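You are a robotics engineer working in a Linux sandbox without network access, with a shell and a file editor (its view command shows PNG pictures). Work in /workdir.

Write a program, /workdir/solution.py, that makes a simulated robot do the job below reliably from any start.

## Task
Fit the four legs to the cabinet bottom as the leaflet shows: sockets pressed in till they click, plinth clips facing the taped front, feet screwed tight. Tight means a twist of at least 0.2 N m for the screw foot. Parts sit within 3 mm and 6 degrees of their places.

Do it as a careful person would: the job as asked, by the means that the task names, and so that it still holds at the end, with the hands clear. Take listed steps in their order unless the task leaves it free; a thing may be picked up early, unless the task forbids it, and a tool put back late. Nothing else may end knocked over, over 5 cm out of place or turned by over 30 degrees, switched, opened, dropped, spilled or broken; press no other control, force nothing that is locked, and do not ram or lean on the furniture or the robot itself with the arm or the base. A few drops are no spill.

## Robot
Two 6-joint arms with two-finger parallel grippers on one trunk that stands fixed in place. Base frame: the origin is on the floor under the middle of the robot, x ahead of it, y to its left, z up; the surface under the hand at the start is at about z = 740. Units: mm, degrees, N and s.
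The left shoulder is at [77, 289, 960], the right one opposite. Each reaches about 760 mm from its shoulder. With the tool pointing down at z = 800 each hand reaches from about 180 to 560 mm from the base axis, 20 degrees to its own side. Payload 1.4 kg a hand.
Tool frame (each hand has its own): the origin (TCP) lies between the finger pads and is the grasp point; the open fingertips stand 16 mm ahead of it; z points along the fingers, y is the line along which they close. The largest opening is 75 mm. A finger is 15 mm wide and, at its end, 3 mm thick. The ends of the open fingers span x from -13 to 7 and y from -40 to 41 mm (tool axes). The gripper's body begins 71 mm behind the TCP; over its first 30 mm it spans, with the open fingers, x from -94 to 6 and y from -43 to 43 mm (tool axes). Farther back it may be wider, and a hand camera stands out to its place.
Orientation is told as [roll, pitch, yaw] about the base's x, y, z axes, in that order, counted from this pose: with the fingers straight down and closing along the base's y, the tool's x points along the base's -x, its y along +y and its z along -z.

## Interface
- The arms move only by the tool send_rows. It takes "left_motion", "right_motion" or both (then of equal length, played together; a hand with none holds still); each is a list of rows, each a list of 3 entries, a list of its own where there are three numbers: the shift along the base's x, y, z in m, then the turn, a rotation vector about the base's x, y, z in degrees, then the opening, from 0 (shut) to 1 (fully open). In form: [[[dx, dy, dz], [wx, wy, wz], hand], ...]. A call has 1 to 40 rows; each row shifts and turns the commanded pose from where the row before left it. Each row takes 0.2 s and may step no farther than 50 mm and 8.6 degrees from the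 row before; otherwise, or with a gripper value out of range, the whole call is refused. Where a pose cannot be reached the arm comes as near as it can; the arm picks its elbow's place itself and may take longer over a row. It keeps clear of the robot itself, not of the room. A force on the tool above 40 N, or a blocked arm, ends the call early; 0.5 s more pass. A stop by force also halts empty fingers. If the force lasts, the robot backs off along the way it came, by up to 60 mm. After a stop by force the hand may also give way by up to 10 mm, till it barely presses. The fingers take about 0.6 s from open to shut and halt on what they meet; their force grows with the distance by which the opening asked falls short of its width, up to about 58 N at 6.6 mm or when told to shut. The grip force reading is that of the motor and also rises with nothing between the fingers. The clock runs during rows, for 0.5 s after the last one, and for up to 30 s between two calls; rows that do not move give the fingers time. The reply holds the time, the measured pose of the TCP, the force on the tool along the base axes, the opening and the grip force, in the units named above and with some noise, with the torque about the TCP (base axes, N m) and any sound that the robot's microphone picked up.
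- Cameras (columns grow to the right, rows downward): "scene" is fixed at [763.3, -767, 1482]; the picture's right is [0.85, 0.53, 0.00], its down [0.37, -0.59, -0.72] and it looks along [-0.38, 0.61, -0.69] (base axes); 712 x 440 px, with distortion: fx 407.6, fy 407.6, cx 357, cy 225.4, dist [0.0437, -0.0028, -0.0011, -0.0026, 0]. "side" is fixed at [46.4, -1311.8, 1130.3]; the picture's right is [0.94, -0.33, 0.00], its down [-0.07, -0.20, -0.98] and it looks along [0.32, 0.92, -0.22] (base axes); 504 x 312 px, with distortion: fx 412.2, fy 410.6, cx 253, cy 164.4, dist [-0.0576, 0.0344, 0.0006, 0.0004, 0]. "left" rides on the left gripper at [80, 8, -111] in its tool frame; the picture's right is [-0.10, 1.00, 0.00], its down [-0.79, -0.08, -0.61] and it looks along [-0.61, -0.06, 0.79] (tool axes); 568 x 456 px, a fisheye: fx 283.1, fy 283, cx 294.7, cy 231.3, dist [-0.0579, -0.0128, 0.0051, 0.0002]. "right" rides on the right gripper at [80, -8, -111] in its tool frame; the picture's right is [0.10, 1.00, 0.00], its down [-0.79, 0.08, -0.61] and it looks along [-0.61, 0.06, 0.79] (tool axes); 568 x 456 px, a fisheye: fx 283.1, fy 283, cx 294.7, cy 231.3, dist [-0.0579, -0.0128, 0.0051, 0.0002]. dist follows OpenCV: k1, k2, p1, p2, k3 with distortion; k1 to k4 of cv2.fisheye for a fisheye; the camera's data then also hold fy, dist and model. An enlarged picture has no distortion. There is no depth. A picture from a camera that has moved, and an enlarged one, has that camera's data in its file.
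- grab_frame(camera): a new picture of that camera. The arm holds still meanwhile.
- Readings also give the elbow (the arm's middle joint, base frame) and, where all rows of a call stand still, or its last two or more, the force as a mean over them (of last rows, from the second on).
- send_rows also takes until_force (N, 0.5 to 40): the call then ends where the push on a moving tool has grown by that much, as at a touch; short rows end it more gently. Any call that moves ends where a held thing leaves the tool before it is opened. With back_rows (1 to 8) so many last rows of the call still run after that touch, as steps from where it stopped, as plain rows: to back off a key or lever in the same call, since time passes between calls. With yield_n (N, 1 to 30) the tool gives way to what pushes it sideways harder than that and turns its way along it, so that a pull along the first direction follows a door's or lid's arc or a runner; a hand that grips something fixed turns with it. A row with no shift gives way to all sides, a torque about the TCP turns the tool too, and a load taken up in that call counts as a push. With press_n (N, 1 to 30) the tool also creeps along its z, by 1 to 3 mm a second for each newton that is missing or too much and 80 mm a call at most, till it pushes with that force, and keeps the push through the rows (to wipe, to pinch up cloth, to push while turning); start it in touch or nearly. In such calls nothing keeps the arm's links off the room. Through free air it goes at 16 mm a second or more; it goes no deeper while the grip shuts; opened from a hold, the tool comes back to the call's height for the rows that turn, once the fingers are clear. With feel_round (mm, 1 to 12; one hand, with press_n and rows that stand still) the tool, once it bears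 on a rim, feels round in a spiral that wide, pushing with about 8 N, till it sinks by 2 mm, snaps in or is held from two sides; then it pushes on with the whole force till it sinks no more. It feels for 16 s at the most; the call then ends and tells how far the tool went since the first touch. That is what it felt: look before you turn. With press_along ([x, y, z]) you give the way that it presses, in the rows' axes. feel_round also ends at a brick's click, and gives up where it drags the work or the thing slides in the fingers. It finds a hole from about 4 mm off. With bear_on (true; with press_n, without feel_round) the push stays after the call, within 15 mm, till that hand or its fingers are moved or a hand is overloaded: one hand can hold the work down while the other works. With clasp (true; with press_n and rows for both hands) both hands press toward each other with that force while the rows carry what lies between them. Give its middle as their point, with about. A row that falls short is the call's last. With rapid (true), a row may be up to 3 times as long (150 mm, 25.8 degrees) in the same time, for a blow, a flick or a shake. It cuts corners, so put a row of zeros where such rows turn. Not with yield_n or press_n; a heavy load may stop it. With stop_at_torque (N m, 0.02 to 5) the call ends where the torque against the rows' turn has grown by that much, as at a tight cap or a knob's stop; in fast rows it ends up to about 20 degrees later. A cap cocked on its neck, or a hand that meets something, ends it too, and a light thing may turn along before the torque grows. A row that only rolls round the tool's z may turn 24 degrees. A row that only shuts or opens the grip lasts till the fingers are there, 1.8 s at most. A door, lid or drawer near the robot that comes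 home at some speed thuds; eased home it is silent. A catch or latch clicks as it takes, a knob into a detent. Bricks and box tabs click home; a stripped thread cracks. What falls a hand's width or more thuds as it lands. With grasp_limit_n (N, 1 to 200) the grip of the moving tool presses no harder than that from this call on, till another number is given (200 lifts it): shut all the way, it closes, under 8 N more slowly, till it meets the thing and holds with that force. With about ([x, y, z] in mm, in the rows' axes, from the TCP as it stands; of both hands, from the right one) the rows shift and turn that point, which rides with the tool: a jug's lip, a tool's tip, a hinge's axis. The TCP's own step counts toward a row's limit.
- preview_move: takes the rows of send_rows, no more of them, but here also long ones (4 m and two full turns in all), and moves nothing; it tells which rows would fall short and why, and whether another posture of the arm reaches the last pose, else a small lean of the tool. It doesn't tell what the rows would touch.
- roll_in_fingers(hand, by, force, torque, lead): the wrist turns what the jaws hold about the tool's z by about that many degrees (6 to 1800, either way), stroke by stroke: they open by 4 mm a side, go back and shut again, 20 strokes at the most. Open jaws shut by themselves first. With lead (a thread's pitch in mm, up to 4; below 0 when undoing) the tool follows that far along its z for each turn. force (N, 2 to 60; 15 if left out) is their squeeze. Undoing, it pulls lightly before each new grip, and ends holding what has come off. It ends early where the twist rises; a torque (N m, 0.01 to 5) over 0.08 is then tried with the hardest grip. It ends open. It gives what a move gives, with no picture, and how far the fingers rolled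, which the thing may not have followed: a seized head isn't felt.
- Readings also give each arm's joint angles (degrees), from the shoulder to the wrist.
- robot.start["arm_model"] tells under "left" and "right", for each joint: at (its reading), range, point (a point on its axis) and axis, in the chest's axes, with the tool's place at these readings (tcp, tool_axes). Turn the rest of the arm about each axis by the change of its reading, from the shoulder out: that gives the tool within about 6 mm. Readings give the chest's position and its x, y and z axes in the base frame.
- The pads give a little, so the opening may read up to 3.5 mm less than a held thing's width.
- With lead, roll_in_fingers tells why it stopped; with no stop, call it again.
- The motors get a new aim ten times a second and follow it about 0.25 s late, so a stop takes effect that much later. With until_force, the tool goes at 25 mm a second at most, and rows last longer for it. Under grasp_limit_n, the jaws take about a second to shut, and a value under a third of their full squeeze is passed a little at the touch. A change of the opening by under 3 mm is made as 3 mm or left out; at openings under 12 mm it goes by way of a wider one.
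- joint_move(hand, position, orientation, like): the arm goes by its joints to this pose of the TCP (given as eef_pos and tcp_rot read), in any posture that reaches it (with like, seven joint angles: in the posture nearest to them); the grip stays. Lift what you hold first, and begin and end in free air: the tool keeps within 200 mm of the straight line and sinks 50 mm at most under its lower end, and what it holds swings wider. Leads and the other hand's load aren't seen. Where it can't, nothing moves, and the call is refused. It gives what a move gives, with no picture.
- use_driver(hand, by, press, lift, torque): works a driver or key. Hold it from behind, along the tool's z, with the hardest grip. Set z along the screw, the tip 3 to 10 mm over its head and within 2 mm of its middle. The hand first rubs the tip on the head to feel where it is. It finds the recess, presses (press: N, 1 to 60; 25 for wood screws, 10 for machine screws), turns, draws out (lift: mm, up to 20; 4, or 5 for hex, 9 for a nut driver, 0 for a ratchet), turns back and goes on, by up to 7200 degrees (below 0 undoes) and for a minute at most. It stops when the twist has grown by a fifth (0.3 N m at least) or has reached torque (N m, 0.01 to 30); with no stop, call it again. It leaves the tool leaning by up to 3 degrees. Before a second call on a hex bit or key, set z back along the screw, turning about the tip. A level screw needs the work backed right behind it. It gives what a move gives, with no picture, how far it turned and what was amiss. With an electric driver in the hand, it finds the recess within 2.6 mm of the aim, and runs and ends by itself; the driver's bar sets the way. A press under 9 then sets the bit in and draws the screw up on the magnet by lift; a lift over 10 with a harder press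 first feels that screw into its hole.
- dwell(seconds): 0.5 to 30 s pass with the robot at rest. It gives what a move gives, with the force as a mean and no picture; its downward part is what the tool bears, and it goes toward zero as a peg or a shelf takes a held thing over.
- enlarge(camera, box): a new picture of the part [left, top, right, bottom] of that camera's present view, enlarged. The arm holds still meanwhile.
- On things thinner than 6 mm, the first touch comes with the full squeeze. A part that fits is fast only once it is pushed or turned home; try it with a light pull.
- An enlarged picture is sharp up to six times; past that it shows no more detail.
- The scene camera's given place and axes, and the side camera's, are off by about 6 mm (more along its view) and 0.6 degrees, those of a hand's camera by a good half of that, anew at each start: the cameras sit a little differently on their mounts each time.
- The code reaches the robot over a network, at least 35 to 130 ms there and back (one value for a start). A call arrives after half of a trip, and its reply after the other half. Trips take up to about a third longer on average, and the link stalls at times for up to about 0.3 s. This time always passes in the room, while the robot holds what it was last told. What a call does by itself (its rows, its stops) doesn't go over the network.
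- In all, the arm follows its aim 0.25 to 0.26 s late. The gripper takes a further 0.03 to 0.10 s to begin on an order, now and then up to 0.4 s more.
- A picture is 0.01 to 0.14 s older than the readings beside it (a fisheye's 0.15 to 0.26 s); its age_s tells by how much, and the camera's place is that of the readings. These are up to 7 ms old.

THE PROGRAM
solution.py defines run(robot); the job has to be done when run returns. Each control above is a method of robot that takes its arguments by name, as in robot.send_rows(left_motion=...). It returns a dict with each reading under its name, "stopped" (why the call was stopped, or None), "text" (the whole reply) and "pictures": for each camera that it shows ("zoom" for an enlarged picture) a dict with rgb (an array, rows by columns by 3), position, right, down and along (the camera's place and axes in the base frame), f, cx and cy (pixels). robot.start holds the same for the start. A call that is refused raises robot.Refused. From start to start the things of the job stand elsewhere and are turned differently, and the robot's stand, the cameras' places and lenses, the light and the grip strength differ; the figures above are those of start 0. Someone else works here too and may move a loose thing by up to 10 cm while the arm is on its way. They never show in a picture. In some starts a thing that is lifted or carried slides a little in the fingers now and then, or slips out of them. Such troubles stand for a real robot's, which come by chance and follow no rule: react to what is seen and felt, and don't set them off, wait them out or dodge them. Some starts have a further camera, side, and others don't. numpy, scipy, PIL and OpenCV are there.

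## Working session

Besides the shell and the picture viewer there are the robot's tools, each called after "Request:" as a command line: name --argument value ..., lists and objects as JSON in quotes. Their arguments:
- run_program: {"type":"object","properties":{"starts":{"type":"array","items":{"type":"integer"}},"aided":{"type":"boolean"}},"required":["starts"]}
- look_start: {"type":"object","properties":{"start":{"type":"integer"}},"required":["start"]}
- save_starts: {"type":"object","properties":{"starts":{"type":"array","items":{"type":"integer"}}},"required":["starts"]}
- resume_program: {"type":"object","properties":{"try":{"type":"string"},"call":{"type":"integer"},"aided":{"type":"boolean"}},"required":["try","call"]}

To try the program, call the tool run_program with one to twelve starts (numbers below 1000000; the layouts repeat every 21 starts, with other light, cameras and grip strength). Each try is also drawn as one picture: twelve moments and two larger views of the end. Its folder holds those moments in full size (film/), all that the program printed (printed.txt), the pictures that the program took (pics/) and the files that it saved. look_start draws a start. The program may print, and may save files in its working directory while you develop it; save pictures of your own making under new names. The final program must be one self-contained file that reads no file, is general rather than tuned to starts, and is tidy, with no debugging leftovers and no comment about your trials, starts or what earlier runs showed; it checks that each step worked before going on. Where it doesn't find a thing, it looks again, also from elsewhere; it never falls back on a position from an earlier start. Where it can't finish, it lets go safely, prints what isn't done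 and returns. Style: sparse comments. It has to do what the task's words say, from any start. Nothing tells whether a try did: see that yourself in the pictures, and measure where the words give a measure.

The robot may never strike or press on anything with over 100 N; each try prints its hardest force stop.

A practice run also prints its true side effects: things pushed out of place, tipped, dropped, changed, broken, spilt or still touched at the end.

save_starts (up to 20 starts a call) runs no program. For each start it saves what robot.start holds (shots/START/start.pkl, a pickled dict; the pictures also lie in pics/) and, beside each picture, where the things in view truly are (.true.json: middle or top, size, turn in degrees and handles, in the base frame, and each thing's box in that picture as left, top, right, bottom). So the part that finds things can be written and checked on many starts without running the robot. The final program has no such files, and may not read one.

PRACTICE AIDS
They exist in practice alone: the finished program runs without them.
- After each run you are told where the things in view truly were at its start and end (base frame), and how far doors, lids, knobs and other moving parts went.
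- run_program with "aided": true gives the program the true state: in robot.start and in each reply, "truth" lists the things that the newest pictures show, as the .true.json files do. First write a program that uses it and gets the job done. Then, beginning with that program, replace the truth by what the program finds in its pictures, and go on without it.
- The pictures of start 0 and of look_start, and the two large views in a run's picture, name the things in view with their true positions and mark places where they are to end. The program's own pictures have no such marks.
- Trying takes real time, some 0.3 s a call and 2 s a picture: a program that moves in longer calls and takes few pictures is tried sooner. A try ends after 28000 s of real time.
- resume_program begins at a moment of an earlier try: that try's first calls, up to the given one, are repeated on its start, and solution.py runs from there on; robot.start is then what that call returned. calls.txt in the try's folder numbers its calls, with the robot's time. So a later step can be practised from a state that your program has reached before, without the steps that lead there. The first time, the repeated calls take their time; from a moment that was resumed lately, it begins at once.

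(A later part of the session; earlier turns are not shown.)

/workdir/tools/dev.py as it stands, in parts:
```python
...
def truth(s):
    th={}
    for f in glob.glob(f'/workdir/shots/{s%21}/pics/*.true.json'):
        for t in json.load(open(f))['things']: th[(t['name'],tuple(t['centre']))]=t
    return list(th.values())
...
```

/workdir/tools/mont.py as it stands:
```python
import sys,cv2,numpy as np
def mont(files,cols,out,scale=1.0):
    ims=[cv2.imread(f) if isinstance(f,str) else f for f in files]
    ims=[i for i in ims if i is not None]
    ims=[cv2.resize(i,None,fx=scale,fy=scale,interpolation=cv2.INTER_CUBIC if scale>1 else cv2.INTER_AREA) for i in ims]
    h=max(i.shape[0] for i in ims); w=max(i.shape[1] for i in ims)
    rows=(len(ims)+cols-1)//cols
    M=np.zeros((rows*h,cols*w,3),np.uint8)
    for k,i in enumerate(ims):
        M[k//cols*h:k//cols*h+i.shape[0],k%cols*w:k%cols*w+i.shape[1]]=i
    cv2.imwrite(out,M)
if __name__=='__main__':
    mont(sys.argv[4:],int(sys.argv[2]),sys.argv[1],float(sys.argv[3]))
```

```bash
cd /workdir; cat src/devlog.py src/e3.py src/e5.py src/e6.py src/e7.py src/e8.py src/e9.py; cat tools/recal.py
```

```text
import pickle, time
LOG = []
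_call = Link.call
def _logged(self, name, **kw):
    t = time.time(); r = _call(self, name, **kw)
    LOG.append((name, kw, {k: v for k, v in r.items() if k != 'pictures'}, time.time() - t)); return r
Link.call = _logged
np.set_printoptions(precision=2, suppress=True, linewidth=200)
_f = open('dev.txt', 'w')
def say(*a): print(*a, file=_f, flush=True)
def save(**kw): pickle.dump(dict(log=LOG, **kw), open('log.pkl', 'wb'))
def thin(v):
    return dict(raw=v.raw, pose=v.pose, focal=v.focal, centre=v.centre, model=v.model, dist=v.dist, reading=v.reading, play=v.play)
def devboot(robot, s):
    D = pickle.load(open('/workdir/runs/006_start%d/cal.pkl' % s, 'rb'))
    class F: start = D['start']
    link = Link(F); arms = {h: Arm(link, h) for h in HANDS}; link.robot = robot; link.reply = robot.start
    for h, a in arms.items():
        for k, v in D['arms'][h].items(): setattr(a, k, v)
        a.q = a.command = a.chain.solve(a.reading())[0]; a.opening = a.width()
    return link, arms, Body(PANEL, D['panel'])
def show(d): return np.round(np.r_[d[:3], d[3:] / DEG], 2)
def extra(r): return ' | '.join(l for l in r['text'].split('\n') if not l.startswith(('left_', 'right_', 'chest', 't:', 'truth', 'left joints', 'right joints')))

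def overlay(view,bodies,others=(),scale=1,gamma=0.7):
    im=(255*(view.raw[:,:,::-1]/255.)**gamma).astype(np.uint8)
    im=cv2.resize(im,None,fx=scale,fy=scale,interpolation=cv2.INTER_CUBIC)
    for b in bodies:
        e=Edges(view,b,[o for o in list(bodies)+list(others) if o not in view.riders],1)
        for u,o in zip(e.uv,e.outer) if e.count else ():
            x,y=np.rint((u+.5)*scale-.5).astype(int); im[max(y,0):y+2,max(x,0):x+2]=(0,255,0) if o else (255,0,255)
    return im
SNAP=[0]
def snap(tag,view,bodies,others=()):
    SNAP[0]+=1; cv2.imwrite('s%03d_%s.jpg'%(SNAP[0],tag),overlay(view,bodies,others,1 if view.model!='fisheye' else 1.5))
def run(robot):
    link = Link(robot); arms = {h: Arm(link, h) for h in HANDS}; out = {h: [] for h in HANDS}
    def hop(arm, q):
        path = np.linspace(arm.q, q, 9)[1:]
        low = min(min(M[2, 3], (M @ arm.camera)[2, 3]) for M in map(arm.pose_at, path))
        if low < 880:
            mid = arm.joints_for(tool_pose((380, arm.side * 200, 960), -arm.side * .3, .15))[0]; path = [mid, q]
        r = arm.sweep(path, wait=3)
        if r['stopped']: say('stopped', r['stopped'])
    def park(arm): hop(arm, arm.joints_for(tool_pose((290, arm.side * 420, 980), arm.side * .4, .1))[0])
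    for a in arms.values(): a.opening = 75; park(a)
    panel = None
    for arm in arms.values():
        hop(arm, arm.joints_for(tool_pose((440, arm.side * 90, 990), -arm.side * 30 * DEG, 15 * DEG))[0])
        v = arm.look(); b = v.raw[..., 2]
        v.balance(white_gain(v.raw[b >= np.percentile(b, 92)]))
        P = find_panel(v)
        if panel is None: panel = Body(PANEL, P)
        v.pose = panel.pose @ inv(P) @ v.pose
        share, H = sight_panel(v, panel, rough=True)
        G = apply(panel.pose, np.stack([*np.meshgrid(np.arange(-80, 81, 20), np.arange(-100, 101, 20)), np.zeros((11, 9))], -1))
        uv, seen = v.project(G); seen[seen] = ~v.hidden(G[seen], ())
        arm.gain = white_gain(v.colours(uv, v.raw)[seen].astype(float))
        say(arm.name, 'first', share, P[:3, 3], yaw_of(P) / DEG, arm.gain)
        arm.calibrate(v, H); out[arm.name].append(('cal', thin(v), share, H))
        for q in panel_poses(arm, panel, 11):
            hop(arm, q); v = arm.look(); p0 = v.pose
            share, H = sight_panel(v, panel)
            d = offset(p0 @ inv(arm.camera), v.pose @ inv(arm.camera))
            say((q / DEG).round(), '%.2f' % share, d[:3], d[3:] / DEG)
            if share > .7: arm.calibrate(v, H)
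            out[arm.name].append(('cal', thin(v), share, H))
        dx, dy = panel.pose[:2, 3] - (480, 0)
        for x, y, z, hd, t in ((430, 190, 930, 55, 15), (330, 320, 940, 0, 0), (420, 470, 930, -50, 15), (530, 400, 910, -15, 32), (540, 250, 910, 15, 32)):
            M = tool_pose((x + .7 * dx, arm.side * y + dy, z), arm.side * hd * DEG, t * DEG)
            while arm.joints_for(M)[1] < 5: M = frame((-10, 0, 0)) @ M
            hop(arm, arm.joints_for(M)[0]); out[arm.name].append(('survey', thin(arm.look()), 0, None))
        park(arm)
    save(out=out, panel=panel.pose, arms={h: dict(errors=a.errors, gain=a.gain, mount=a.mount) for h, a in arms.items()}, start={k: v for k, v in robot.start.items()})
SOCKET = socket_shape()
def run(robot):
    link, arms, panel = devboot(robot, 0); a = arms['left']; W = panel.pose @ inv(level(453, 1, 758, 175 * DEG))
    def go(M): return a.sweep([a.joints_for(M)[0]])
    def st(tag, r=None):
        L = inv(P.pose) @ a.pose() @ a.camera @ a.load.pose
        say(tag, 't%.1f' % link.reply['t'], show(offset(level(*leg, 0, yaw), L)), 'F', np.array(link.reply.get('left_mean force', a.force())), 'w', a.width(), extra(r) if r else '')
    for xy, leg, tilt in (((452, 367), (92, -104), 0), ((549, 382), (-92, -104), 30)):
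        part = Body(SOCKET, W @ level(*xy, 761, -81 * DEG))
        G = tool_pose((0, 0, 21 if tilt == 0 else 18), 90 * DEG, tilt * DEG) @ frame((3, 0, 0))
        a.opening = 56; go(raised(part.pose @ G, 120)); a.glide(raised(part.pose @ G, 45))
        v = a.look(apply(part.pose, SOCKET.corners)); p0 = part.pose
        sh, _ = fit([v], [part], {part: slack(5, 1, 1, 10)}, reach=6); say('seen', sh[part], show(offset(p0, part.pose))); snap('see', v, [part])
        M = part.pose @ G; a.glide(raised(M, 8)); say(a.settle(raised(M, 8), within=1), link.reply['t']); a.glide(M, 5); say('at', show(offset(a.pose(), M)))
        p = a.pose(); r = a.grip(0, 5); say('grip', a.width(), link.reply['left_grip_force'], show(offset(p, a.pose())), extra(r))
        a.load = Body(SOCKET, inv(a.pose() @ a.camera) @ part.pose)
        a.glide(raised(M, 80)); P = Body(PANEL, panel.pose)
        yaw = min((0, np.pi), key=lambda y: abs(wrap(yaw_of(panel.pose @ level(*leg, 0, y) @ G) + (90 if tilt else 70) * DEG - np.pi)) * (1 if tilt == 0 else 1))
        opts = [(a.joints_for(panel.pose @ level(*leg, 0, y) @ G)[1], y) for y in (0, np.pi)]; say(opts); yaw = max(opts)[1]
        def goal(h): return P.pose @ level(*leg, h, yaw) @ inv(a.camera @ a.load.pose)
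        go(goal(90)); a.glide(goal(25))
        v = a.look(apply(a.pose() @ a.camera @ a.load.pose, SOCKET.corners)); p0 = a.load.pose
        sh, _ = fit([v], [a.load], {a.load: slack_along(inv(a.camera)[:3, :3], (2, 1, 2), (1.5, 4, 1.5))}, reach=4)
        say('held', sh[a.load], show(offset(a.camera @ p0, a.camera @ a.load.pose))); snap('held', v, [a.load] + v.riders[:2])
        point = (a.camera @ a.load.pose @ (0, 0, -10, 1))[:3]
        a.glide(goal(16), 5); say(a.settle(goal(15), point), link.reply['t'])
        v = a.look(); sh, _ = fit([v], [P], {P: slack(3, 1, .2, .5)}, reach=4); say('panel', sh[P], show(offset(panel.pose, P.pose))); snap('panel', v, [P, a.load])
        say(a.settle(goal(13), point), link.reply['t']); st('hover')
        lag = a.lag
        for h in (10, 7, 3): r = a.glide(goal(h), 2); st('dn%d' % h, r)
        for F in (4, 8, 12, 16, 20, 25, 30):
            r = a.bear((0, 0, -F), point); st('F%d' % F, r)
            if r['stopped'] or 'click' in r['text']: break
        r = a.bear((0, 0, -2), point); st('relax', r)
        v = a.look(apply(a.pose() @ a.camera @ a.load.pose, SOCKET.corners)); snap('after', v, [a.load])
        a.bear((0, 0, 0), point); p = a.pose(); a.grip(56); a.load = None; say('open', show(offset(p, a.pose()))); a.glide(raised(p, 60))
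        done = Body(SOCKET, P.pose @ level(*leg, 0, yaw)); p0 = done.pose; v = a.look(apply(p0, SOCKET.corners))
        sh, _ = fit([v], [done], {done: slack(2, 5, 3, 3)}, reach=6); say('done', sh[done], show(offset(p0, done.pose))); snap('done', v, [done])
        a.glide(raised(p, 130))
    save()
SOCKET, TUBE, CLIP, FOOT = socket_shape(), tube_shape(), clip_shape(), foot_shape()
def run(robot):
    link, arms, panel = devboot(robot, 0); W = panel.pose @ inv(level(453, 1, 758, 175 * DEG)); leg = (92, -104)
    def go(a, M): return a.sweep([a.joints_for(M)[0]])
    def park(a): go(a, tool_pose((290, a.side * 420, 980), a.side * .4, .1))
    def mean(a): return np.array(link.reply.get(a.name + '_mean force', a.force()))
    def pick(a, part, G, opening, yaw=10):
        a.opening = opening; go(a, raised(part.pose @ G, 130)); a.glide(raised(part.pose @ G, 55))
        v = a.look(apply(part.pose, part.shape.corners)); p0 = part.pose
        sh, _ = fit([v], [part], {part: slack(5, 1, 1, yaw)}, reach=6); say('seen', sh[part], show(offset(p0, part.pose))); snap('see', v, [part])
        M = frame(part.pose[:3, 3] - p0[:3, 3]) @ p0 @ G if part.shape is not CLIP else part.pose @ G
        a.glide(raised(M, 10)); say(a.settle(raised(M, 10), within=1), link.reply['t']); a.glide(M, 5); say('at', show(offset(a.pose(), M)))
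        p = a.pose(); r = a.grip(0, 5); say('grip', a.width(), show(offset(p, a.pose())), extra(r))
        a.load = Body(part.shape, inv(a.pose() @ a.camera) @ part.pose); a.glide(frame((M[0, 3], M[1, 3], 960), M[:3, :3]), 20)
    def held(a, yaw=1.5):
        v = a.look(apply(a.pose() @ a.camera @ a.load.pose, a.load.shape.corners)); p0 = a.load.pose
        sh, _ = fit([v], [a.load], {a.load: slack_along(inv(a.camera)[:3, :3], (2, 1, 2), (1.5, 4, yaw))}, reach=4)
        say('held', sh[a.load], show(offset(a.camera @ p0, a.camera @ a.load.pose))); snap('held', v, [a.load] + v.riders[:2])
    def target(a, body, others=()):
        v = a.look(apply(body.pose, body.shape.corners)); p0 = body.pose
        sh, _ = fit([v], [body], {body: slack(3, 1, .3, 2)}, others, reach=4); say('target', sh[body], show(offset(p0, body.pose))); snap('target', v, [body, a.load], others)
    def st(tag, a, T, r=None):
        say(tag, 't%.1f' % link.reply['t'], show(offset(T, a.pose() @ a.camera @ a.load.pose)), 'F', mean(a), a.torque(), 'w', a.width(), extra(r) if r else '')
    def release(a, w):
        a.bear((0, 0, 0), (0, 0, 0)); p = a.pose(); a.grip(w); a.load = None; say('open', show(offset(p, a.pose()))); return p
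    park(arms['left'])
    sock = Body(SOCKET, panel.pose @ level(*leg, 0))
    a = arms['right']; part = Body(TUBE, W @ level(432, -347, 749, -41 * DEG))
    G = tool_pose((0, 0, 66), 34 * DEG, 25 * DEG) @ frame((3, 0, 0)); pick(a, part, G, 55)
    k = max(range(6), key=lambda k: a.joints_for(sock.pose @ level(0, 0, 40, k * 60 * DEG) @ G)[1])
    def goal(h): return sock.pose @ level(0, 0, h, k * 60 * DEG) @ inv(a.camera @ a.load.pose)
    go(a, goal(110)); a.glide(goal(50)); held(a, 5); target(a, sock); point = (a.camera @ a.load.pose)[:3, 3]
    T = sock.pose @ level(0, 0, 3, k * 60 * DEG)
    a.glide(goal(33), 5); say(a.settle(goal(32), point), link.reply['t']); st('hover', a, T)
    for h in (27, 22, 12, 3, -2): r = a.glide(goal(h), 3, free=False); st('dn%d' % h, a, T, r)
    for F in (4, 8, 12, 16):
        r = a.bear((0, 0, -F), point); st('F%d' % F, a, T, r)
    a.bear((0, 0, -1), point); st('relax', a, T); p = release(a, 55); a.glide(raised(p, 70))
    tube = Body(TUBE, T); v = a.look(apply(T, TUBE.corners)); sh, _ = fit([v], [tube], {tube: slack(2, 5, 2, 3)}, [sock], reach=5)
    say('done', sh[tube], show(offset(T, tube.pose))); snap('done', v, [tube, sock]); a.glide(raised(p, 130)); park(a)
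    a = arms['left']; part = Body(CLIP, W @ level(373, 258, 749, -81 * DEG) @ frame((0, 6, 0)))
    G = tool_pose((0, 0, 18), 90 * DEG, 0) @ frame((3, 0, 0)); pick(a, part, G, 60)
    def goal(h): return frame(apply(tube.pose, (0, 0, h)), panel.pose[:3, :3]) @ inv(a.camera @ a.load.pose)
    go(a, goal(160)); a.glide(goal(118)); held(a, 5); target(a, tube, [sock]); point = (a.camera @ a.load.pose)[:3, 3]
    T = goal(24) @ a.camera @ a.load.pose
    a.glide(goal(102), 5); say(a.settle(goal(101), point), link.reply['t']); st('hover', a, T)
    for h in (92, 82, 76, 70, 55, 40, 24, 20): r = a.glide(goal(h), 4, free=False); st('dn%d' % h, a, T, r)
    for F in (4, 8):
        r = a.bear((0, 0, -F), point); st('F%d' % F, a, T, r)
    a.bear((0, 0, -1), point); st('relax', a, T); p = release(a, 60); a.glide(raised(p, 90))
    clip = Body(CLIP, T); v = a.look(apply(T, CLIP.corners)); sh, _ = fit([v], [clip], {clip: slack(2, 10, 2, 5)}, [sock, tube], reach=5)
    say('done', sh[clip], show(offset(T, clip.pose))); snap('done', v, [clip], [tube, sock]); a.glide(raised(p, 150)); park(a)
    a = arms['right']; part = Body(FOOT, W @ level(504, -322, 749, 0))
    G = tool_pose((0, 0, 43), -3 * DEG, 25 * DEG) @ frame((3, 0, 0)); pick(a, part, G, 75, .1)
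    def goal(h, yaw=80): return frame(apply(tube.pose, (0, 0, h)), rot(EZ * yaw * DEG)) @ inv(a.camera @ a.load.pose)
    go(a, goal(150)); a.glide(goal(115)); held(a, .1); target(a, tube, [sock, clip]); point = (a.camera @ a.load.pose)[:3, 3]
    T = goal(78, 0) @ a.camera @ a.load.pose
    a.glide(goal(102), 5); say(a.settle(goal(101), point), link.reply['t']); st('hover', a, T)
    for h in (95, 91, 87): r = a.glide(goal(h), 3, free=False); st('dn%d' % h, a, T, r)
    r = a.bear((0, 0, -4), point); st('F4', a, T, r)
    save(load=a.load.pose, tube=tube.pose, lag=a.lag, command=a.command)
SOCKET, TUBE, CLIP, FOOT = socket_shape(), tube_shape(), clip_shape(), foot_shape()
def run(robot):
    link, arms, panel = devboot(robot, 0); a = arms['right']
    D = pickle.load(open('/workdir/runs/012_start0/log.pkl', 'rb'))
    a.lag, a.command, a.opening = D['lag'], D['command'], 0
    tube = D['tube']; load = a.camera @ D['load']; c = tube[:3, 3]
    G = tool_pose((0, 0, 43), 0, 25 * DEG) @ frame((3, 0, 0))
    def at(h, hd): return level(c[0], c[1], c[2] + h, hd) @ inv(level(0, 0, 0, -3 * DEG) ) @ inv(load) if 0 else level(c[0], c[1], c[2] + h, hd + 3 * DEG) @ inv(load)
    say([(hd, int(a.joints_for(at(85, hd * DEG))[1])) for hd in range(-60, 180, 15)])
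    point = load[:3, 3]
    def now():
        L = a.pose() @ load; return L[2, 3] - c[2], yaw_of(L) - 3 * DEG, (L[:2, 3] - c[:2])
    def mean(): return np.array(link.reply.get('right_mean force', a.force()))
    def arc(h, h1, hd0, hd1, F, step=8, **kw):
        n = int(abs(hd1 - hd0) / (step * DEG)) + 1
        qs = [a.chain.solve(a.reading_for(at(h + (h1 - h) * (i + 1) / n, hd0 + (hd1 - hd0) * (i + 1) / n)))[0] for i in range(n)]
        cmds, before = [], a.q
        for q in qs:
            heading = np.clip(a.heading + (q - before) / (0.08 * DEG), -1, 1)
            a.lag = a.FRICTION * heading; a.heading, before = heading, q
            M, P, A = a.chain.forward(q, True); J = np.c_[np.cross(A, apply(M, point) - P), A].T
            cmds.append(q + a.lag + J.T @ np.r_[0, 0, -F / 1000, 0, 0, 0] / a.STIFFNESS)
        return a.drive(cmds, 2, **kw)
    for k in range(22):
        h, hd, xy = now()
        r = arc(h, h - .5, hd, 5 * DEG, 4)
        h2, hd2, xy2 = now()
        say(k, 't%.1f' % link.reply['t'], 'h %.1f -> %.1f' % (h, h2), 'hd %.1f -> %.1f' % (hd / DEG, hd2 / DEG), xy2, 'F', mean(), 'T', a.torque(), 'w', a.width(), extra(r))
        if r['stopped'] or abs(a.torque()[2]) > 0.25 or hd2 > 12 * DEG: break
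        a.bear((0, 0, 0), point, rows=1, wait=0); a.grip(66, 2)
        arc(h2, h2, hd2, 100 * DEG, 0)
        a.settle(at(h2, 100 * DEG), point, within=1.2, height=0.7, tries=3)
        a.grip(0, 3)
    save()
SOCKET, TUBE, CLIP, FOOT = socket_shape(), tube_shape(), clip_shape(), foot_shape()
def run(robot):
    link, arms, panel = devboot(robot, 0); a = arms['right']
    D = pickle.load(open('/workdir/runs/012_start0/log.pkl', 'rb'))
    a.opening = 0
    a.command = a.q; a.lag = a.FRICTION * 0
    tube = D['tube']; load = a.camera @ D['load']; c = tube[:3, 3]
    G = tool_pose((0, 0, 43), 0, 25 * DEG) @ frame((3, 0, 0))
    def at(h, hd): return level(c[0], c[1], c[2] + h, hd) @ inv(level(0, 0, 0, -3 * DEG) ) @ inv(load) if 0 else level(c[0], c[1], c[2] + h, hd + 3 * DEG) @ inv(load)
    say([(hd, int(a.joints_for(at(85, hd * DEG))[1])) for hd in range(-60, 180, 15)])
    point = load[:3, 3]
    def now():
        L = a.pose() @ load; return L[2, 3] - c[2], yaw_of(L) - 3 * DEG, (L[:2, 3] - c[:2])
    def mean(): return np.array(link.reply.get('right_mean force', a.force()))
    def arc(h, h1, hd0, hd1, F, step=8, **kw):
        n = int(abs(hd1 - hd0) / (step * DEG)) + 1
        qs = [a.chain.solve(a.reading_for(at(h + (h1 - h) * (i + 1) / n, hd0 + (hd1 - hd0) * (i + 1) / n)))[0] for i in range(n)]
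        cmds, before = [], a.q
        for q in qs:
            heading = np.clip(a.heading + (q - before) / (0.08 * DEG), -1, 1)
            a.lag = a.FRICTION * heading; a.heading, before = heading, q
            M, P, A = a.chain.forward(q, True); J = np.c_[np.cross(A, apply(M, point) - P), A].T
            cmds.append(q + a.lag + J.T @ np.r_[0, 0, -F / 1000, 0, 0, 0] / a.STIFFNESS)
        return a.drive(cmds, 2, **kw)
    def st(tag, r):
        h2, hd2, xy2 = now()
        say(tag, 't%.1f' % link.reply['t'], 'h %.1f' % h2, 'hd %.1f' % (hd2 / DEG), 'cmd %.1f' % (offset(a.chain.forward(a.q), a.chain.forward(a.command))[5] / DEG), xy2, 'F', mean(), 'T', a.torque(), 'w', a.width(), link.reply['right_grip_force'], extra(r))
    h, hd, xy = now()
    r = arc(h, h - .5, hd, 30 * DEG, 3, step=2, stop_at_torque=0.12); st('stop', r)
    for k in range(3): r = a.drive([], 3); st('wait', r)
    for T in (0.1, 0.2, 0.3, 0.3, 0.3, 0.4, 0.4, 0.4, 0.5, 0.5, 0):
        r = a.bear((0, 0, -2), point, (0, 0, -T), rows=2, wait=2); st('T%.1f' % T, r)
    for g in (4, 6, 8):
        a.grip(66, 3); h, hd, xy = now(); arc(h, h, hd, 70 * DEG, 0); r = a.grip(0, 8, grasp_limit_n=g); st('grip%d' % g, r)
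        for j in range(5):
            h, hd, xy = now(); r = arc(h, h, hd, hd - 2.5 * DEG, 0, step=1); st('slip', r)
            if abs(a.torque()[2]) > .55: break
        a.bear((0, 0, 0), point)
    save()
SOCKET, TUBE, CLIP, FOOT = socket_shape(), tube_shape(), clip_shape(), foot_shape()
def run(robot):
    link, arms, panel = devboot(robot, 0); a = arms['right']
    D = pickle.load(open('/workdir/runs/012_start0/log.pkl', 'rb'))
    a.opening = 0
    a.command = a.q; a.lag = a.FRICTION * 0
    tube = D['tube']; load = a.camera @ D['load']; c = tube[:3, 3]
    G = tool_pose((0, 0, 43), 0, 25 * DEG) @ frame((3, 0, 0))
    def at(h, hd): return level(c[0], c[1], c[2] + h, hd) @ inv(level(0, 0, 0, -3 * DEG) ) @ inv(load) if 0 else level(c[0], c[1], c[2] + h, hd + 3 * DEG) @ inv(load)
    say([(hd, int(a.joints_for(at(85, hd * DEG))[1])) for hd in range(-60, 180, 15)])
    point = load[:3, 3]
    def now():
        L = a.pose() @ load; return L[2, 3] - c[2], yaw_of(L) - 3 * DEG, (L[:2, 3] - c[:2])
    def mean(): return np.array(link.reply.get('right_mean force', a.force()))
    def arc(h, h1, hd0, hd1, F, step=8, **kw):
        n = int(abs(hd1 - hd0) / (step * DEG)) + 1
        qs = [a.chain.solve(a.reading_for(at(h + (h1 - h) * (i + 1) / n, hd0 + (hd1 - hd0) * (i + 1) / n)))[0] for i in range(n)]
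        cmds, before = [], a.q
        for q in qs:
            heading = np.clip(a.heading + (q - before) / (0.08 * DEG), -1, 1)
            a.lag = a.FRICTION * heading; a.heading, before = heading, q
            M, P, A = a.chain.forward(q, True); J = np.c_[np.cross(A, apply(M, point) - P), A].T
            cmds.append(q + a.lag + J.T @ np.r_[0, 0, -F / 1000, 0, 0, 0] / a.STIFFNESS)
        return a.drive(cmds, 2, **kw)
    def st(tag, r):
        h2, hd2, xy2 = now()
        say(tag, 't%.1f' % link.reply['t'], 'h %.1f' % h2, 'hd %.1f' % (hd2 / DEG), 'cmd %.1f' % (offset(a.chain.forward(a.q), a.chain.forward(a.command))[5] / DEG), xy2, 'F', mean(), 'T', a.torque(), 'w', a.width(), link.reply['right_grip_force'], extra(r))
    def pan():
        P = Body(PANEL, panel.pose); v = a.look(); sh, _ = fit([v], [P], {P: slack(5, 1, .2, 3)}, reach=8); say('panel', sh[P], show(offset(panel.pose, P.pose)))
    pan(); h, hd, xy = now()
    r = arc(h, h - .5, hd, 30 * DEG, 3, step=4, stop_at_torque=0.15); st('stop', r)
    for top in (0.42, 0.55, 0.7):
        for k in range(14):
            h1, hd, xy = now(); lead = offset(a.chain.forward(a.q), a.chain.forward(a.command))[5]
            r = arc(h, h, hd + lead, hd + lead - 2 * DEG, 3, step=1); st('step', r)
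            if a.torque()[2] > top: break
        pan()
        r = a.bear((0, 0, 0), point); st('relax', r)
        if top == 0.42:
            for k in range(8):
                h1, hd, xy = now(); lead = offset(a.chain.forward(a.q), a.chain.forward(a.command))[5]
                r = arc(h, h, hd + lead, hd + lead + 4 * DEG, 0, step=1); st('undo', r)
            h1, hd, xy = now(); r = arc(h, h, hd, 20 * DEG, 3, step=2, stop_at_torque=0.3); st('stop', r)
    a.grip(75); a.glide(raised(a.pose(), 80))
    save()
exec(open('/workdir/tools/dev.py').read())
for s in map(int,sys.argv[1:]):
    D=pickle.load(open(f'runs/006_start{s}/log.pkl','rb')); link=Link(Fake(D['start'])); pan=Body(PANEL,D['panel']); out={}
    for h in HANDS:
        a=Arm(link,h); a.gain=D['arms'][h]['gain']; vs=[thick(t,a) for k,t,_,_ in D['out'][h][:12]]; shs=[]
        for i,v in enumerate(vs):
            if i in (0,3): a.find_fingers(vs[:i+1])
            v.riders=a.riders()
            if i: v.pose=a.true_camera(v.reading,v.play)
            sh,H=sight_panel(v,pan); shs.append(sh)
            if sh>.78: a.calibrate(v,H)
        ms=[offset(a.true_camera(r,p)@inv(a.camera),C@inv(a.camera)) for r,p,C,L in a.sights]
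        print(s,h,len(ms),np.linalg.norm(np.array(ms)[:,:3],axis=1).round(1),a.errors[6:9])
        out[h]=dict(errors=a.errors,gain=a.gain,camera=a.camera,sights=a.sights)
    st=D['start']; pickle.dump(dict(arms=out,panel=D['panel'],start=st),open(f'runs/006_start{s}/cal.pkl','wb'))
```

```bash
cd /workdir; cat tools/d1.py tools/d2.py tools/d2.sh tools/l2.py
```

```text
exec(open('/workdir/tools/dev.py').read())
NAME={'socket':'leg socket','tube':'leg tube','clip':'plinth clip','foot':'screw foot'}
def survey_views(s,hand=None):
    D,link,arms=offline(f'runs/006_start{s}'); out={}
    for h in HANDS:
        vs=[thick(t,arms[h]) for k,t,_,_ in D['out'][h]]
        for v in vs: v.pose=arms[h].true_camera(v.reading,v.play)
        out[h]=vs
    return D,arms,out,D['panel']@inv(truepanel(s))
if __name__=='__main__':
  for s in map(int,sys.argv[1:]):
    D,arms,V,W=survey_views(s); T=truth(s)
    for h,lo,hi,kinds in (('left',(200,120),(780,560),(SOCKET,CLIP)),('right',(180,-640),(780,-90),(TUBE,FOOT))):
        t0=time.time(); C=Carving(V[h][12:],lo,hi); t1=time.time()
        for kind in kinds:
            tt=[t for t in T if t['name']==NAME[kind.name]]; P=np.array([apply(W,t['centre']) for t in tt])
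            G=C.guesses(kind); print(s,kind.name,len(tt),'%.1f %.1f'%(t1-t0,time.time()-t1))
            for opts in G:
                m=apply(opts[0][1],kind.shape.centre); d=np.linalg.norm(P-m,axis=1); i=d.argmin()
                print('   ',m.round(),'d%.0f tilt %d |'%(d[i],tt[i]['tilt']),' '.join('%d:%.2f'%(lean_of(M)/DEG,sc) for sc,M in opts))
exec(open('/workdir/tools/d1.py').read().split("if __name__")[0])
for s in map(int,sys.argv[1:]):
    D,arms,V,W=survey_views(s); T=truth(s); found=[]; t0=time.time(); pan=Body(PANEL,D['panel']); ims=[]
    for h,lo,hi in (('left',(200,120),(780,560)),('right',(180,-640),(780,-90))):
        want={k:k.count-sum(p.kind is k for p in found) for k in KINDS}
        new=find_parts(V[h][12:],lo,hi,want,found,[pan]); found+=new
        ims+=[overlay(nearest_views(V[h][12:],p.middle())[-1],[p],scale=3,crop=125) for p in new]
    line='%d %.0fs:'%(s,time.time()-t0)
    for kind in KINDS:
        tt=[t for t in T if t['name']==NAME[kind.name]]; P=np.array([apply(W,t['centre']) for t in tt]); line+=' | '+kind.name
        for p in found:
            if p.kind is kind:
                d=np.linalg.norm(P-p.middle(),axis=1); i=d.argmin(); line+=' %.2f/%.0f'%(p.share,d[i])
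                if abs(lean_of(p.pose)/DEG-tt[i]['tilt'])>4: line+='(%d vs %d)'%(lean_of(p.pose)/DEG,tt[i]['tilt'])
    print(line,len(found)); pickle.dump([(p.kind.name,p.pose) for p in found],open(f'runs/006_start{s}/parts.pkl','wb')); mont(ims,14,f'v/found{s}.png')
export OMP_NUM_THREADS=1 OPENBLAS_NUM_THREADS=1
python3 tools/d2.py 0 1 4 5 7 8 > v/o1.txt &  python3 tools/d2.py 11 13 14 17 18 19 > v/o2.txt; wait; cat v/o1.txt v/o2.txt
exec(open('/workdir/tools/d1.py').read().split("if __name__")[0])
def leaflet_shape(w=420,h=297):
    s=Shape('white',8.0); s.solid(box(0,h,-w/2,w/2,-2,0)); top=rectangle(0,h,-w/2,w/2,0)
    for a,b in zip(top,np.roll(top,-1,0)): s.edge(a,b,EZ,unit(np.cross(b-a,EZ)))
    return s.done()
for s in (0,1,4,5,7,8,11,13,14,17,18,19):
    D,arms,V,W=survey_views(s); views=V['left']+V['right']; pan=Body(PANEL,D['panel']); t0=time.time()
    F=find_leaflet(views,pan); t1=time.time(); best=[]
    if s in (0,4,7,13):
      for a in (55,65,75):
        B=Body(leaflet_shape(),F@turn(EY,-a*DEG)); fit(views[::2],[B],{B:slack(8,3,8,3)},reach=14,finest=1); best.append((round(rate(views[::2],B)[0],2),round(lean_of(B.pose)/DEG,1),offset(F,B.pose)[:3].round().tolist()))
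    print(s,F[:2,3].round(),round(yaw_of(F)/DEG),'%.1fs'%(t1-t0),best); pickle.dump(F,open(f'runs/006_start{s}/leaflet.pkl','wb'))
```

```bash
cd /workdir; ls start0/pics shots | head -40; ls runs/006_start0 runs/012_start0 | head -60; cat runs/012_start0/dev.txt
```

```text
shots:
0
1
10
11
12
13
14
15
16
17
18
19
2
3
4
5
6
7
8
9

start0/pics:
000_left.json
000_left.png
000_right.json
000_right.png
000_scene.json
000_scene.png
000_side.json
000_side.png
runs/006_start0:
cal.pkl
calls.txt
dev.txt
film
film.png
leaflet.pkl
log.pkl
parts.pkl
pics
printed.txt
solution.py

runs/012_start0:
calls.txt
dev.txt
film
film.png
log.pkl
pics
printed.txt
s001_see.jpg
s002_held.jpg
s003_target.jpg
s004_done.jpg
s005_see.jpg
s006_held.jpg
s007_target.jpg
s008_done.jpg
s009_see.jpg
s010_held.jpg
s011_target.jpg
solution.py
seen 0.6280988289687205 [-1.62  1.47  1.01  0.14 -0.2   1.22]
[ 0.15 -0.53  0.22] 272.6
at [ 0.04  0.55  0.11  0.17 -0.03  0.07]
grip 30.6 [-0.06 -0.01 -0.52 -0.02 -0.2  -0.06] stops so far: 1
held 0.5847549763030013 [-0.5  -0.4   0.21  0.55 -0.18  0.74]
target 0.8043100862470544 [-0.66  0.23  0.76  0.05 -0.19  0.21]
[ 0.3  -0.1  -0.06] 291.5
hover t291.5 [-0.4   0.07 29.06  0.05  0.07  0.39] F [-0.88 -0.88 -1.48] [ 0.   -0.02  0.  ] w 30.6 
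dn27 t292.9 [-0.25  0.47 24.76  0.14  0.11 -0.04] F [1.11 1.1  1.14] [ 0.07 -0.05  0.02] w 30.6 stops so far: 1
dn22 t294.2 [ 0.18  0.08 21.08  0.03 -0.07 -0.08] F [1.2  0.79 1.61] [-0.03  0.06  0.03] w 30.6 stops so far: 1
dn12 t296.2 [-0.21 -0.48  9.52 -0.18  0.   -0.15] F [0.65 0.19 0.87] [-0.01  0.01  0.  ] w 30.6 stops so far: 1
dn3 t298.0 [-0.05 -0.26  1.53 -0.17  0.01 -0.04] F [-1.92 -1.49  0.18] [-0.04  0.   -0.04] w 30.6 stops so far: 1
dn-2 t299.8 [ 0.04  0.3   0.61  0.03  0.01 -0.04] F [1.26 3.14 4.59] [-0.14  0.05 -0.05] w 30.6 stops so far: 1
F4 t301.5 [-1.11 -0.02  0.02  0.14  0.2   0.13] F [-1.45 -1.21  4.08] [-0.06  0.04 -0.02] w 30.6 stops so far: 1
F8 t303.3 [-1.64 -0.31 -0.87  0.1   0.29  0.15] F [-0.83 -0.56  8.98] [-0.05  0.01  0.  ] w 30.6 stops so far: 1
F12 t305.0 [-2.48 -0.92 -2.06  0.05  0.38  0.29] F [ 0.65  1.5  12.6 ] [-0.04  0.04 -0.04] w 30.6 stops so far: 1
F16 t306.8 [-3.99 -1.8  -3.23 -0.15  0.73  0.38] F [ 0.21  0.99 16.52] [-0.06  0.02 -0.04] w 30.6 stops so far: 1
relax t308.5 [-1.12  0.74  0.28  0.35  0.13  0.37] F [-2.67 -3.99  0.7 ] [ 0.   -0.06 -0.01] w 30.6 
open [-0.04  0.04  0.1  -0.01 -0.01  0.05]
done 0.864204570621509 [ 0.11  0.38  1.27  0.13 -0.07 -1.41]
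seen 0.8883446523064839 [ 2.14  2.06  0.57  0.14 -0.66 -0.39]
[ 0.26 -0.18 -0.69] 330.8
at [ 1.41 -0.23 -0.03  0.11 -0.1  -0.53]
grip 40.1 [-0.34 -0.01 -0.4  -0.    0.    0.09] stops so far: 1
held 0.9236643451392378 [ 0.13  0.78 -0.17  0.22 -0.67 -0.41]
target 0.46650184848664034 [ 0.91 -0.15  0.01 -0.    0.09 -0.02]
[ 0.2  -0.31 -0.39] 345.5
hover t345.5 [-0.43  0.08 77.39  0.14  0.25 -0.13] F [ 1.64 -1.08  1.12] [0.   0.06 0.01] w 40.1 
dn92 t347.0 [-0.05  0.45 68.14 -0.05 -0.22 -0.12] F [ 0.87 -0.4   1.14] [-0.01  0.02  0.03] w 40.1 stops so far: 1
dn82 t348.6 [-1.39 -0.24 56.76 -0.12  0.17 -0.01] F [-2.11  1.66  0.81] [-0.04  0.02  0.  ] w 40.1 stops so far: 1
dn76 t350.0 [-0.07  0.44 51.94  0.17 -0.15  0.05] F [ 0.54 -0.89  1.  ] [0.   0.05 0.04] w 40.1 stops so far: 1
dn70 t351.3 [-0.48 -0.39 45.75 -0.16 -0.03 -0.17] F [-0.69 -0.05  1.17] [0.02 0.   0.  ] w 40.1 stops so far: 1
dn55 t353.1 [-1.02  0.59 29.62 -0.01 -0.01 -0.01] F [ 1.72 -1.    1.25] [0.01 0.02 0.01] w 40.1 stops so far: 1
dn40 t354.8 [-0.52  0.5  17.07 -0.25 -0.39  0.12] F [0.25 0.16 1.59] [0.01 0.06 0.01] w 40.1 stops so far: 1
dn24 t356.8 [-0.98  0.74  0.45 -0.29 -0.21 -0.41] F [-0.24  0.14  0.43] [ 0.05 -0.01  0.01] w 40.1 stops so far: 1
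dn20 t358.1 [ 0.17 -0.13 -1.1  -0.39 -0.45  0.03] F [-1.26  0.75  1.95] [-0.06  0.04 -0.02] w 40.1 stops so far: 1
F4 t359.9 [ 0.14  0.13 -1.36 -0.34 -0.49  0.1 ] F [ 2.27 -2.03  5.01] [-0.12  0.11 -0.03] w 40.1 stops so far: 1
F8 t361.7 [-0.49 -0.27 -1.62 -0.52 -0.35  0.11] F [ 1.38 -0.48  9.7 ] [-0.18  0.11 -0.04] w 40.1 stops so far: 1
relax t363.4 [-0.05  0.27 -1.05 -0.54 -0.72  0.13] F [ 1.   -0.79  1.08] [-0.07  0.05 -0.02] w 40.1 
open [ 0.11  0.11  0.09  0.08 -0.11  0.  ]
done 0.8580473102159714 [-0.61 -0.02 -1.06 -0.83  0.47  0.09]
seen 0.6393287169071892 [-2.16  0.43  1.32 -0.42  0.3   0.  ]
[-0.19 -0.29  0.2 ] 391.8
at [ 0.84 -0.8  -0.28 -0.05 -0.21 -0.54]
grip 55.2 [ 0.1   0.11  0.    0.18 -0.    0.08] stops so far: 1
held 0.6844808452715155 [-0.2   1.04  0.17  0.1   0.4  -0.  ]
target 0.5693929921669468 [-1.75  0.53  0.37  0.07  0.12 -0.21]
[ 0.23 -0.43  0.89] 407.9
hover t407.9 [-0.25  0.34 22.11  0.18 -0.04 79.9 ] F [-0.71 -0.78 -2.26] [ 0.01  0.03 -0.02] w 55.1 
dn95 t409.2 [ 0.51 -1.03 18.94 -0.31 -0.24 80.05] F [0.75 0.74 0.47] [-0.03  0.04  0.  ] w 55.1 stops so far: 1
dn91 t410.8 [-0.26 -1.23 15.54 -0.18 -0.07 80.15] F [1.19 1.11 2.9 ] [-0.12  0.03  0.  ] w 55.1 stops so far: 1
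dn87 t412.4 [-0.43 -1.44 15.33 -0.15 -0.35 80.13] F [2.49 2.55 3.48] [-0.19  0.07  0.  ] w 55.1 stops so far: 1
F4 t414.1 [-0.89 -1.83 14.57 -0.17 -0.11 80.12] F [-0.43 -0.53  3.48] [ 0.   -0.02  0.02] w 55.1 stops so far: 1
```

View /workdir/start0/pics/000_scene.png

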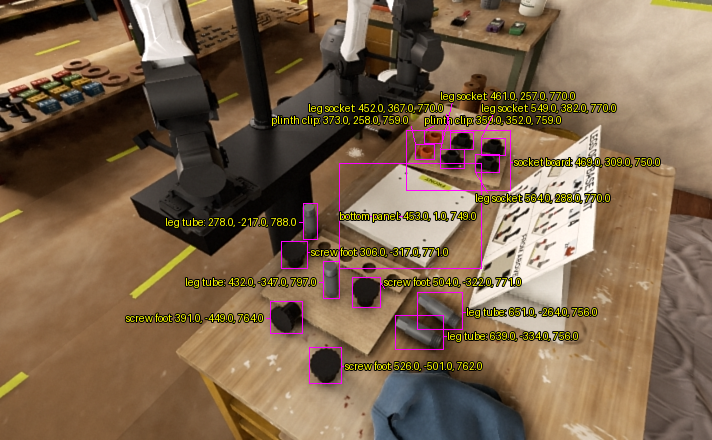

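```bash
cd /workdir; cat > tools/t2.py <<'E'
exec(open('/workdir/tools/dev.py').read())
for s in range(20):
    T=truth(s); p=[t for t in T if 'panel' in t['name']][0]
    line='%2d P(%d,%d,%d)'%(s,*p['centre'][:2],p.get('turn',p.get('yaw',0)))
    for n in ('socket','tube','clip','foot'):
        line+=' |'+n[0]
        for t in T:
            if t['name'].endswith(n): line+=' %d,%d%s'%(*t['centre'][:2],'' if t['tilt']<4 else '/%d'%t['tilt'])
    print(line)
print({t['name'] for s in range(20) for t in truth(s)})
print([t for t in truth(0) if 'tube' in t['name']][:2])
E
python3 tools/t2.py
```

```text
 0 P(453,1,175) |s 549,382 564,288 452,367 461,257 |t 432,-347 278,-217 639,-334/90 651,-264/90 |c 359,352 373,258 |f 306,-317 391,-449/75 504,-322 526,-501
 1 P(462,-30,-94) |s 546,339 539,243 447,356 426,274 |t 276,-282 281,-219 546,-361 626,-314 |c 360,391 334,299 |f 365,-306 501,-517 468,-325 392,-468/75
 2 P(511,45,173) |s 592,405 579,311 494,418 471,315 |t 455,-265 453,-195 517,-195 682,-249 |c 400,430 388,336 |f 386,-275 470,-425 518,-275 579,-429
 3 P(468,3,-81) |s 532,360 517,266 435,375 428,267 |t 339,-245 407,-313 633,-332 631,-296/90 |c 341,389 326,296 |f 316,-351 402,-391 468,-325 486,-506
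 4 P(455,-19,-81) |s 586,377/26 572,286 481,354/7 477,263 |t 340,-254 404,-254 468,-255 554,-305 |c 362,332 385,240 |f 313,-358 402,-400 468,-335 476,-469/75
 5 P(495,54,-74) |s 576,439 588,345 479,427 491,333 |t 389,-195 330,-220 437,-265 679,-199 |c 385,415 397,321 |f 362,-300 462,-449 518,-275 524,-403/75
 6 P(472,24,-85) |s 572,395 581,301 475,386 484,292 |t 389,-195 453,-195 517,-195 696,-208/90 |c 380,377 389,283 |f 362,-265 584,-443 518,-275 584,-341
 7 P(539,3,-87) |s 618,378 626,283 505,382 529,274 |t 389,-245 453,-321 327,-241 701,-247/90 |c 426,360 434,266 |f 351,-389 489,-405 518,-325 518,-518
 8 P(490,49,8) |s 568,438 581,344 471,425 484,330 |t 389,-195 453,-195 642,-273 581,-195 |c 377,412 390,318 |f 361,-311 472,-405/75 518,-275 593,-355
 9 P(517,52,78) |s 569,402 562,307 472,409 464,315 |t 389,-195 435,-271 603,-278 684,-211 |c 370,408 370,322 |f 352,-304 452,-341 518,-275 542,-360
10 P(433,-17,-84) |s 529,377 537,282 432,369 439,274 |t 276,-225 402,-293 630,-363 639,-258/90 |c 337,361 345,266 |f 336,-325 392,-450 468,-325 530,-428
11 P(502,75,-93) |s 568,414 569,319 470,412 454,307 |t 389,-195 459,-236 548,-252 665,-139 |c 375,410 360,311 |f 394,-320 488,-470 479,-313 588,-410/73
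12 P(484,-45,-82) |s 608,320 614,226 510,314 516,219 |t 389,-295 327,-415 640,-372 678,-305 |c 415,307 422,212 |f 386,-375 478,-473 510,-355 594,-473
13 P(535,52,-104) |s 579,423 587,328 481,414 490,319 |t 389,-195 535,-311 484,-252 678,-206 |c 387,405 395,310 |f 386,-275 452,-341 646,-313/74 560,-468
14 P(385,47,92) |s 480,428 483,333 393,416 385,330 |t 289,-195 343,-254 542,-321 498,-152 |c 287,437 290,327 |f 248,-261 382,-376 418,-275 464,-374
15 P(521,-3,-82) |s 601,377 610,270 504,364 517,270 |t 389,-245 453,-245 517,-245 682,-231/90 |c 410,350 423,256 |f 363,-318 452,-391 561,-345 587,-478
16 P(485,-3,-82) |s 586,355 572,245 473,339 474,244 |t 389,-245 453,-245 386,-307 652,-194 |c 378,338 380,243 |f 460,-353 450,-448/73 601,-389 513,-515
17 P(535,11,-93) |s 702,363/21 668,232/23 554,367 542,272 |t 396,-249 503,-245 439,-379 714,-170 |c 460,379 448,285 |f 637,-341 518,-451 550,-330 615,-519
18 P(530,-61,-92) |s 602,335 595,211 488,324 489,229 |t 389,-295 453,-295 397,-436 642,-356 |c 393,323 394,228 |f 386,-375 489,-555 474,-401 584,-441
19 P(421,-10,-178) |s 500,346 488,252 402,358 391,264 |t 227,-237 353,-245 227,-293 582,-245/90 |c 308,370 297,275 |f 264,-383 352,-391 418,-325 451,-456/73
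{'leg socket', 'screw foot', 'leg board', 'plinth clip', 'socket board', 'bottom panel', 'leg tube'}
[{'name': 'leg tube', 'centre': [432.0, -347.0, 797.0], 'size': [32.0, 32.0, 96.0], 'yaw': -41.0, 'tilt': 0, 'foot_top_z': [749.0, 845.0], 'box': [44, 204, 79, 250]}, {'name': 'leg tube', 'centre': [278.0, -217.0, 788.0], 'size': [32.0, 32.0, 96.0], 'yaw': -80.0, 'tilt': 0, 'foot_top_z': [740.0, 836.0], 'box': [47, 110, 102, 161]}]
```

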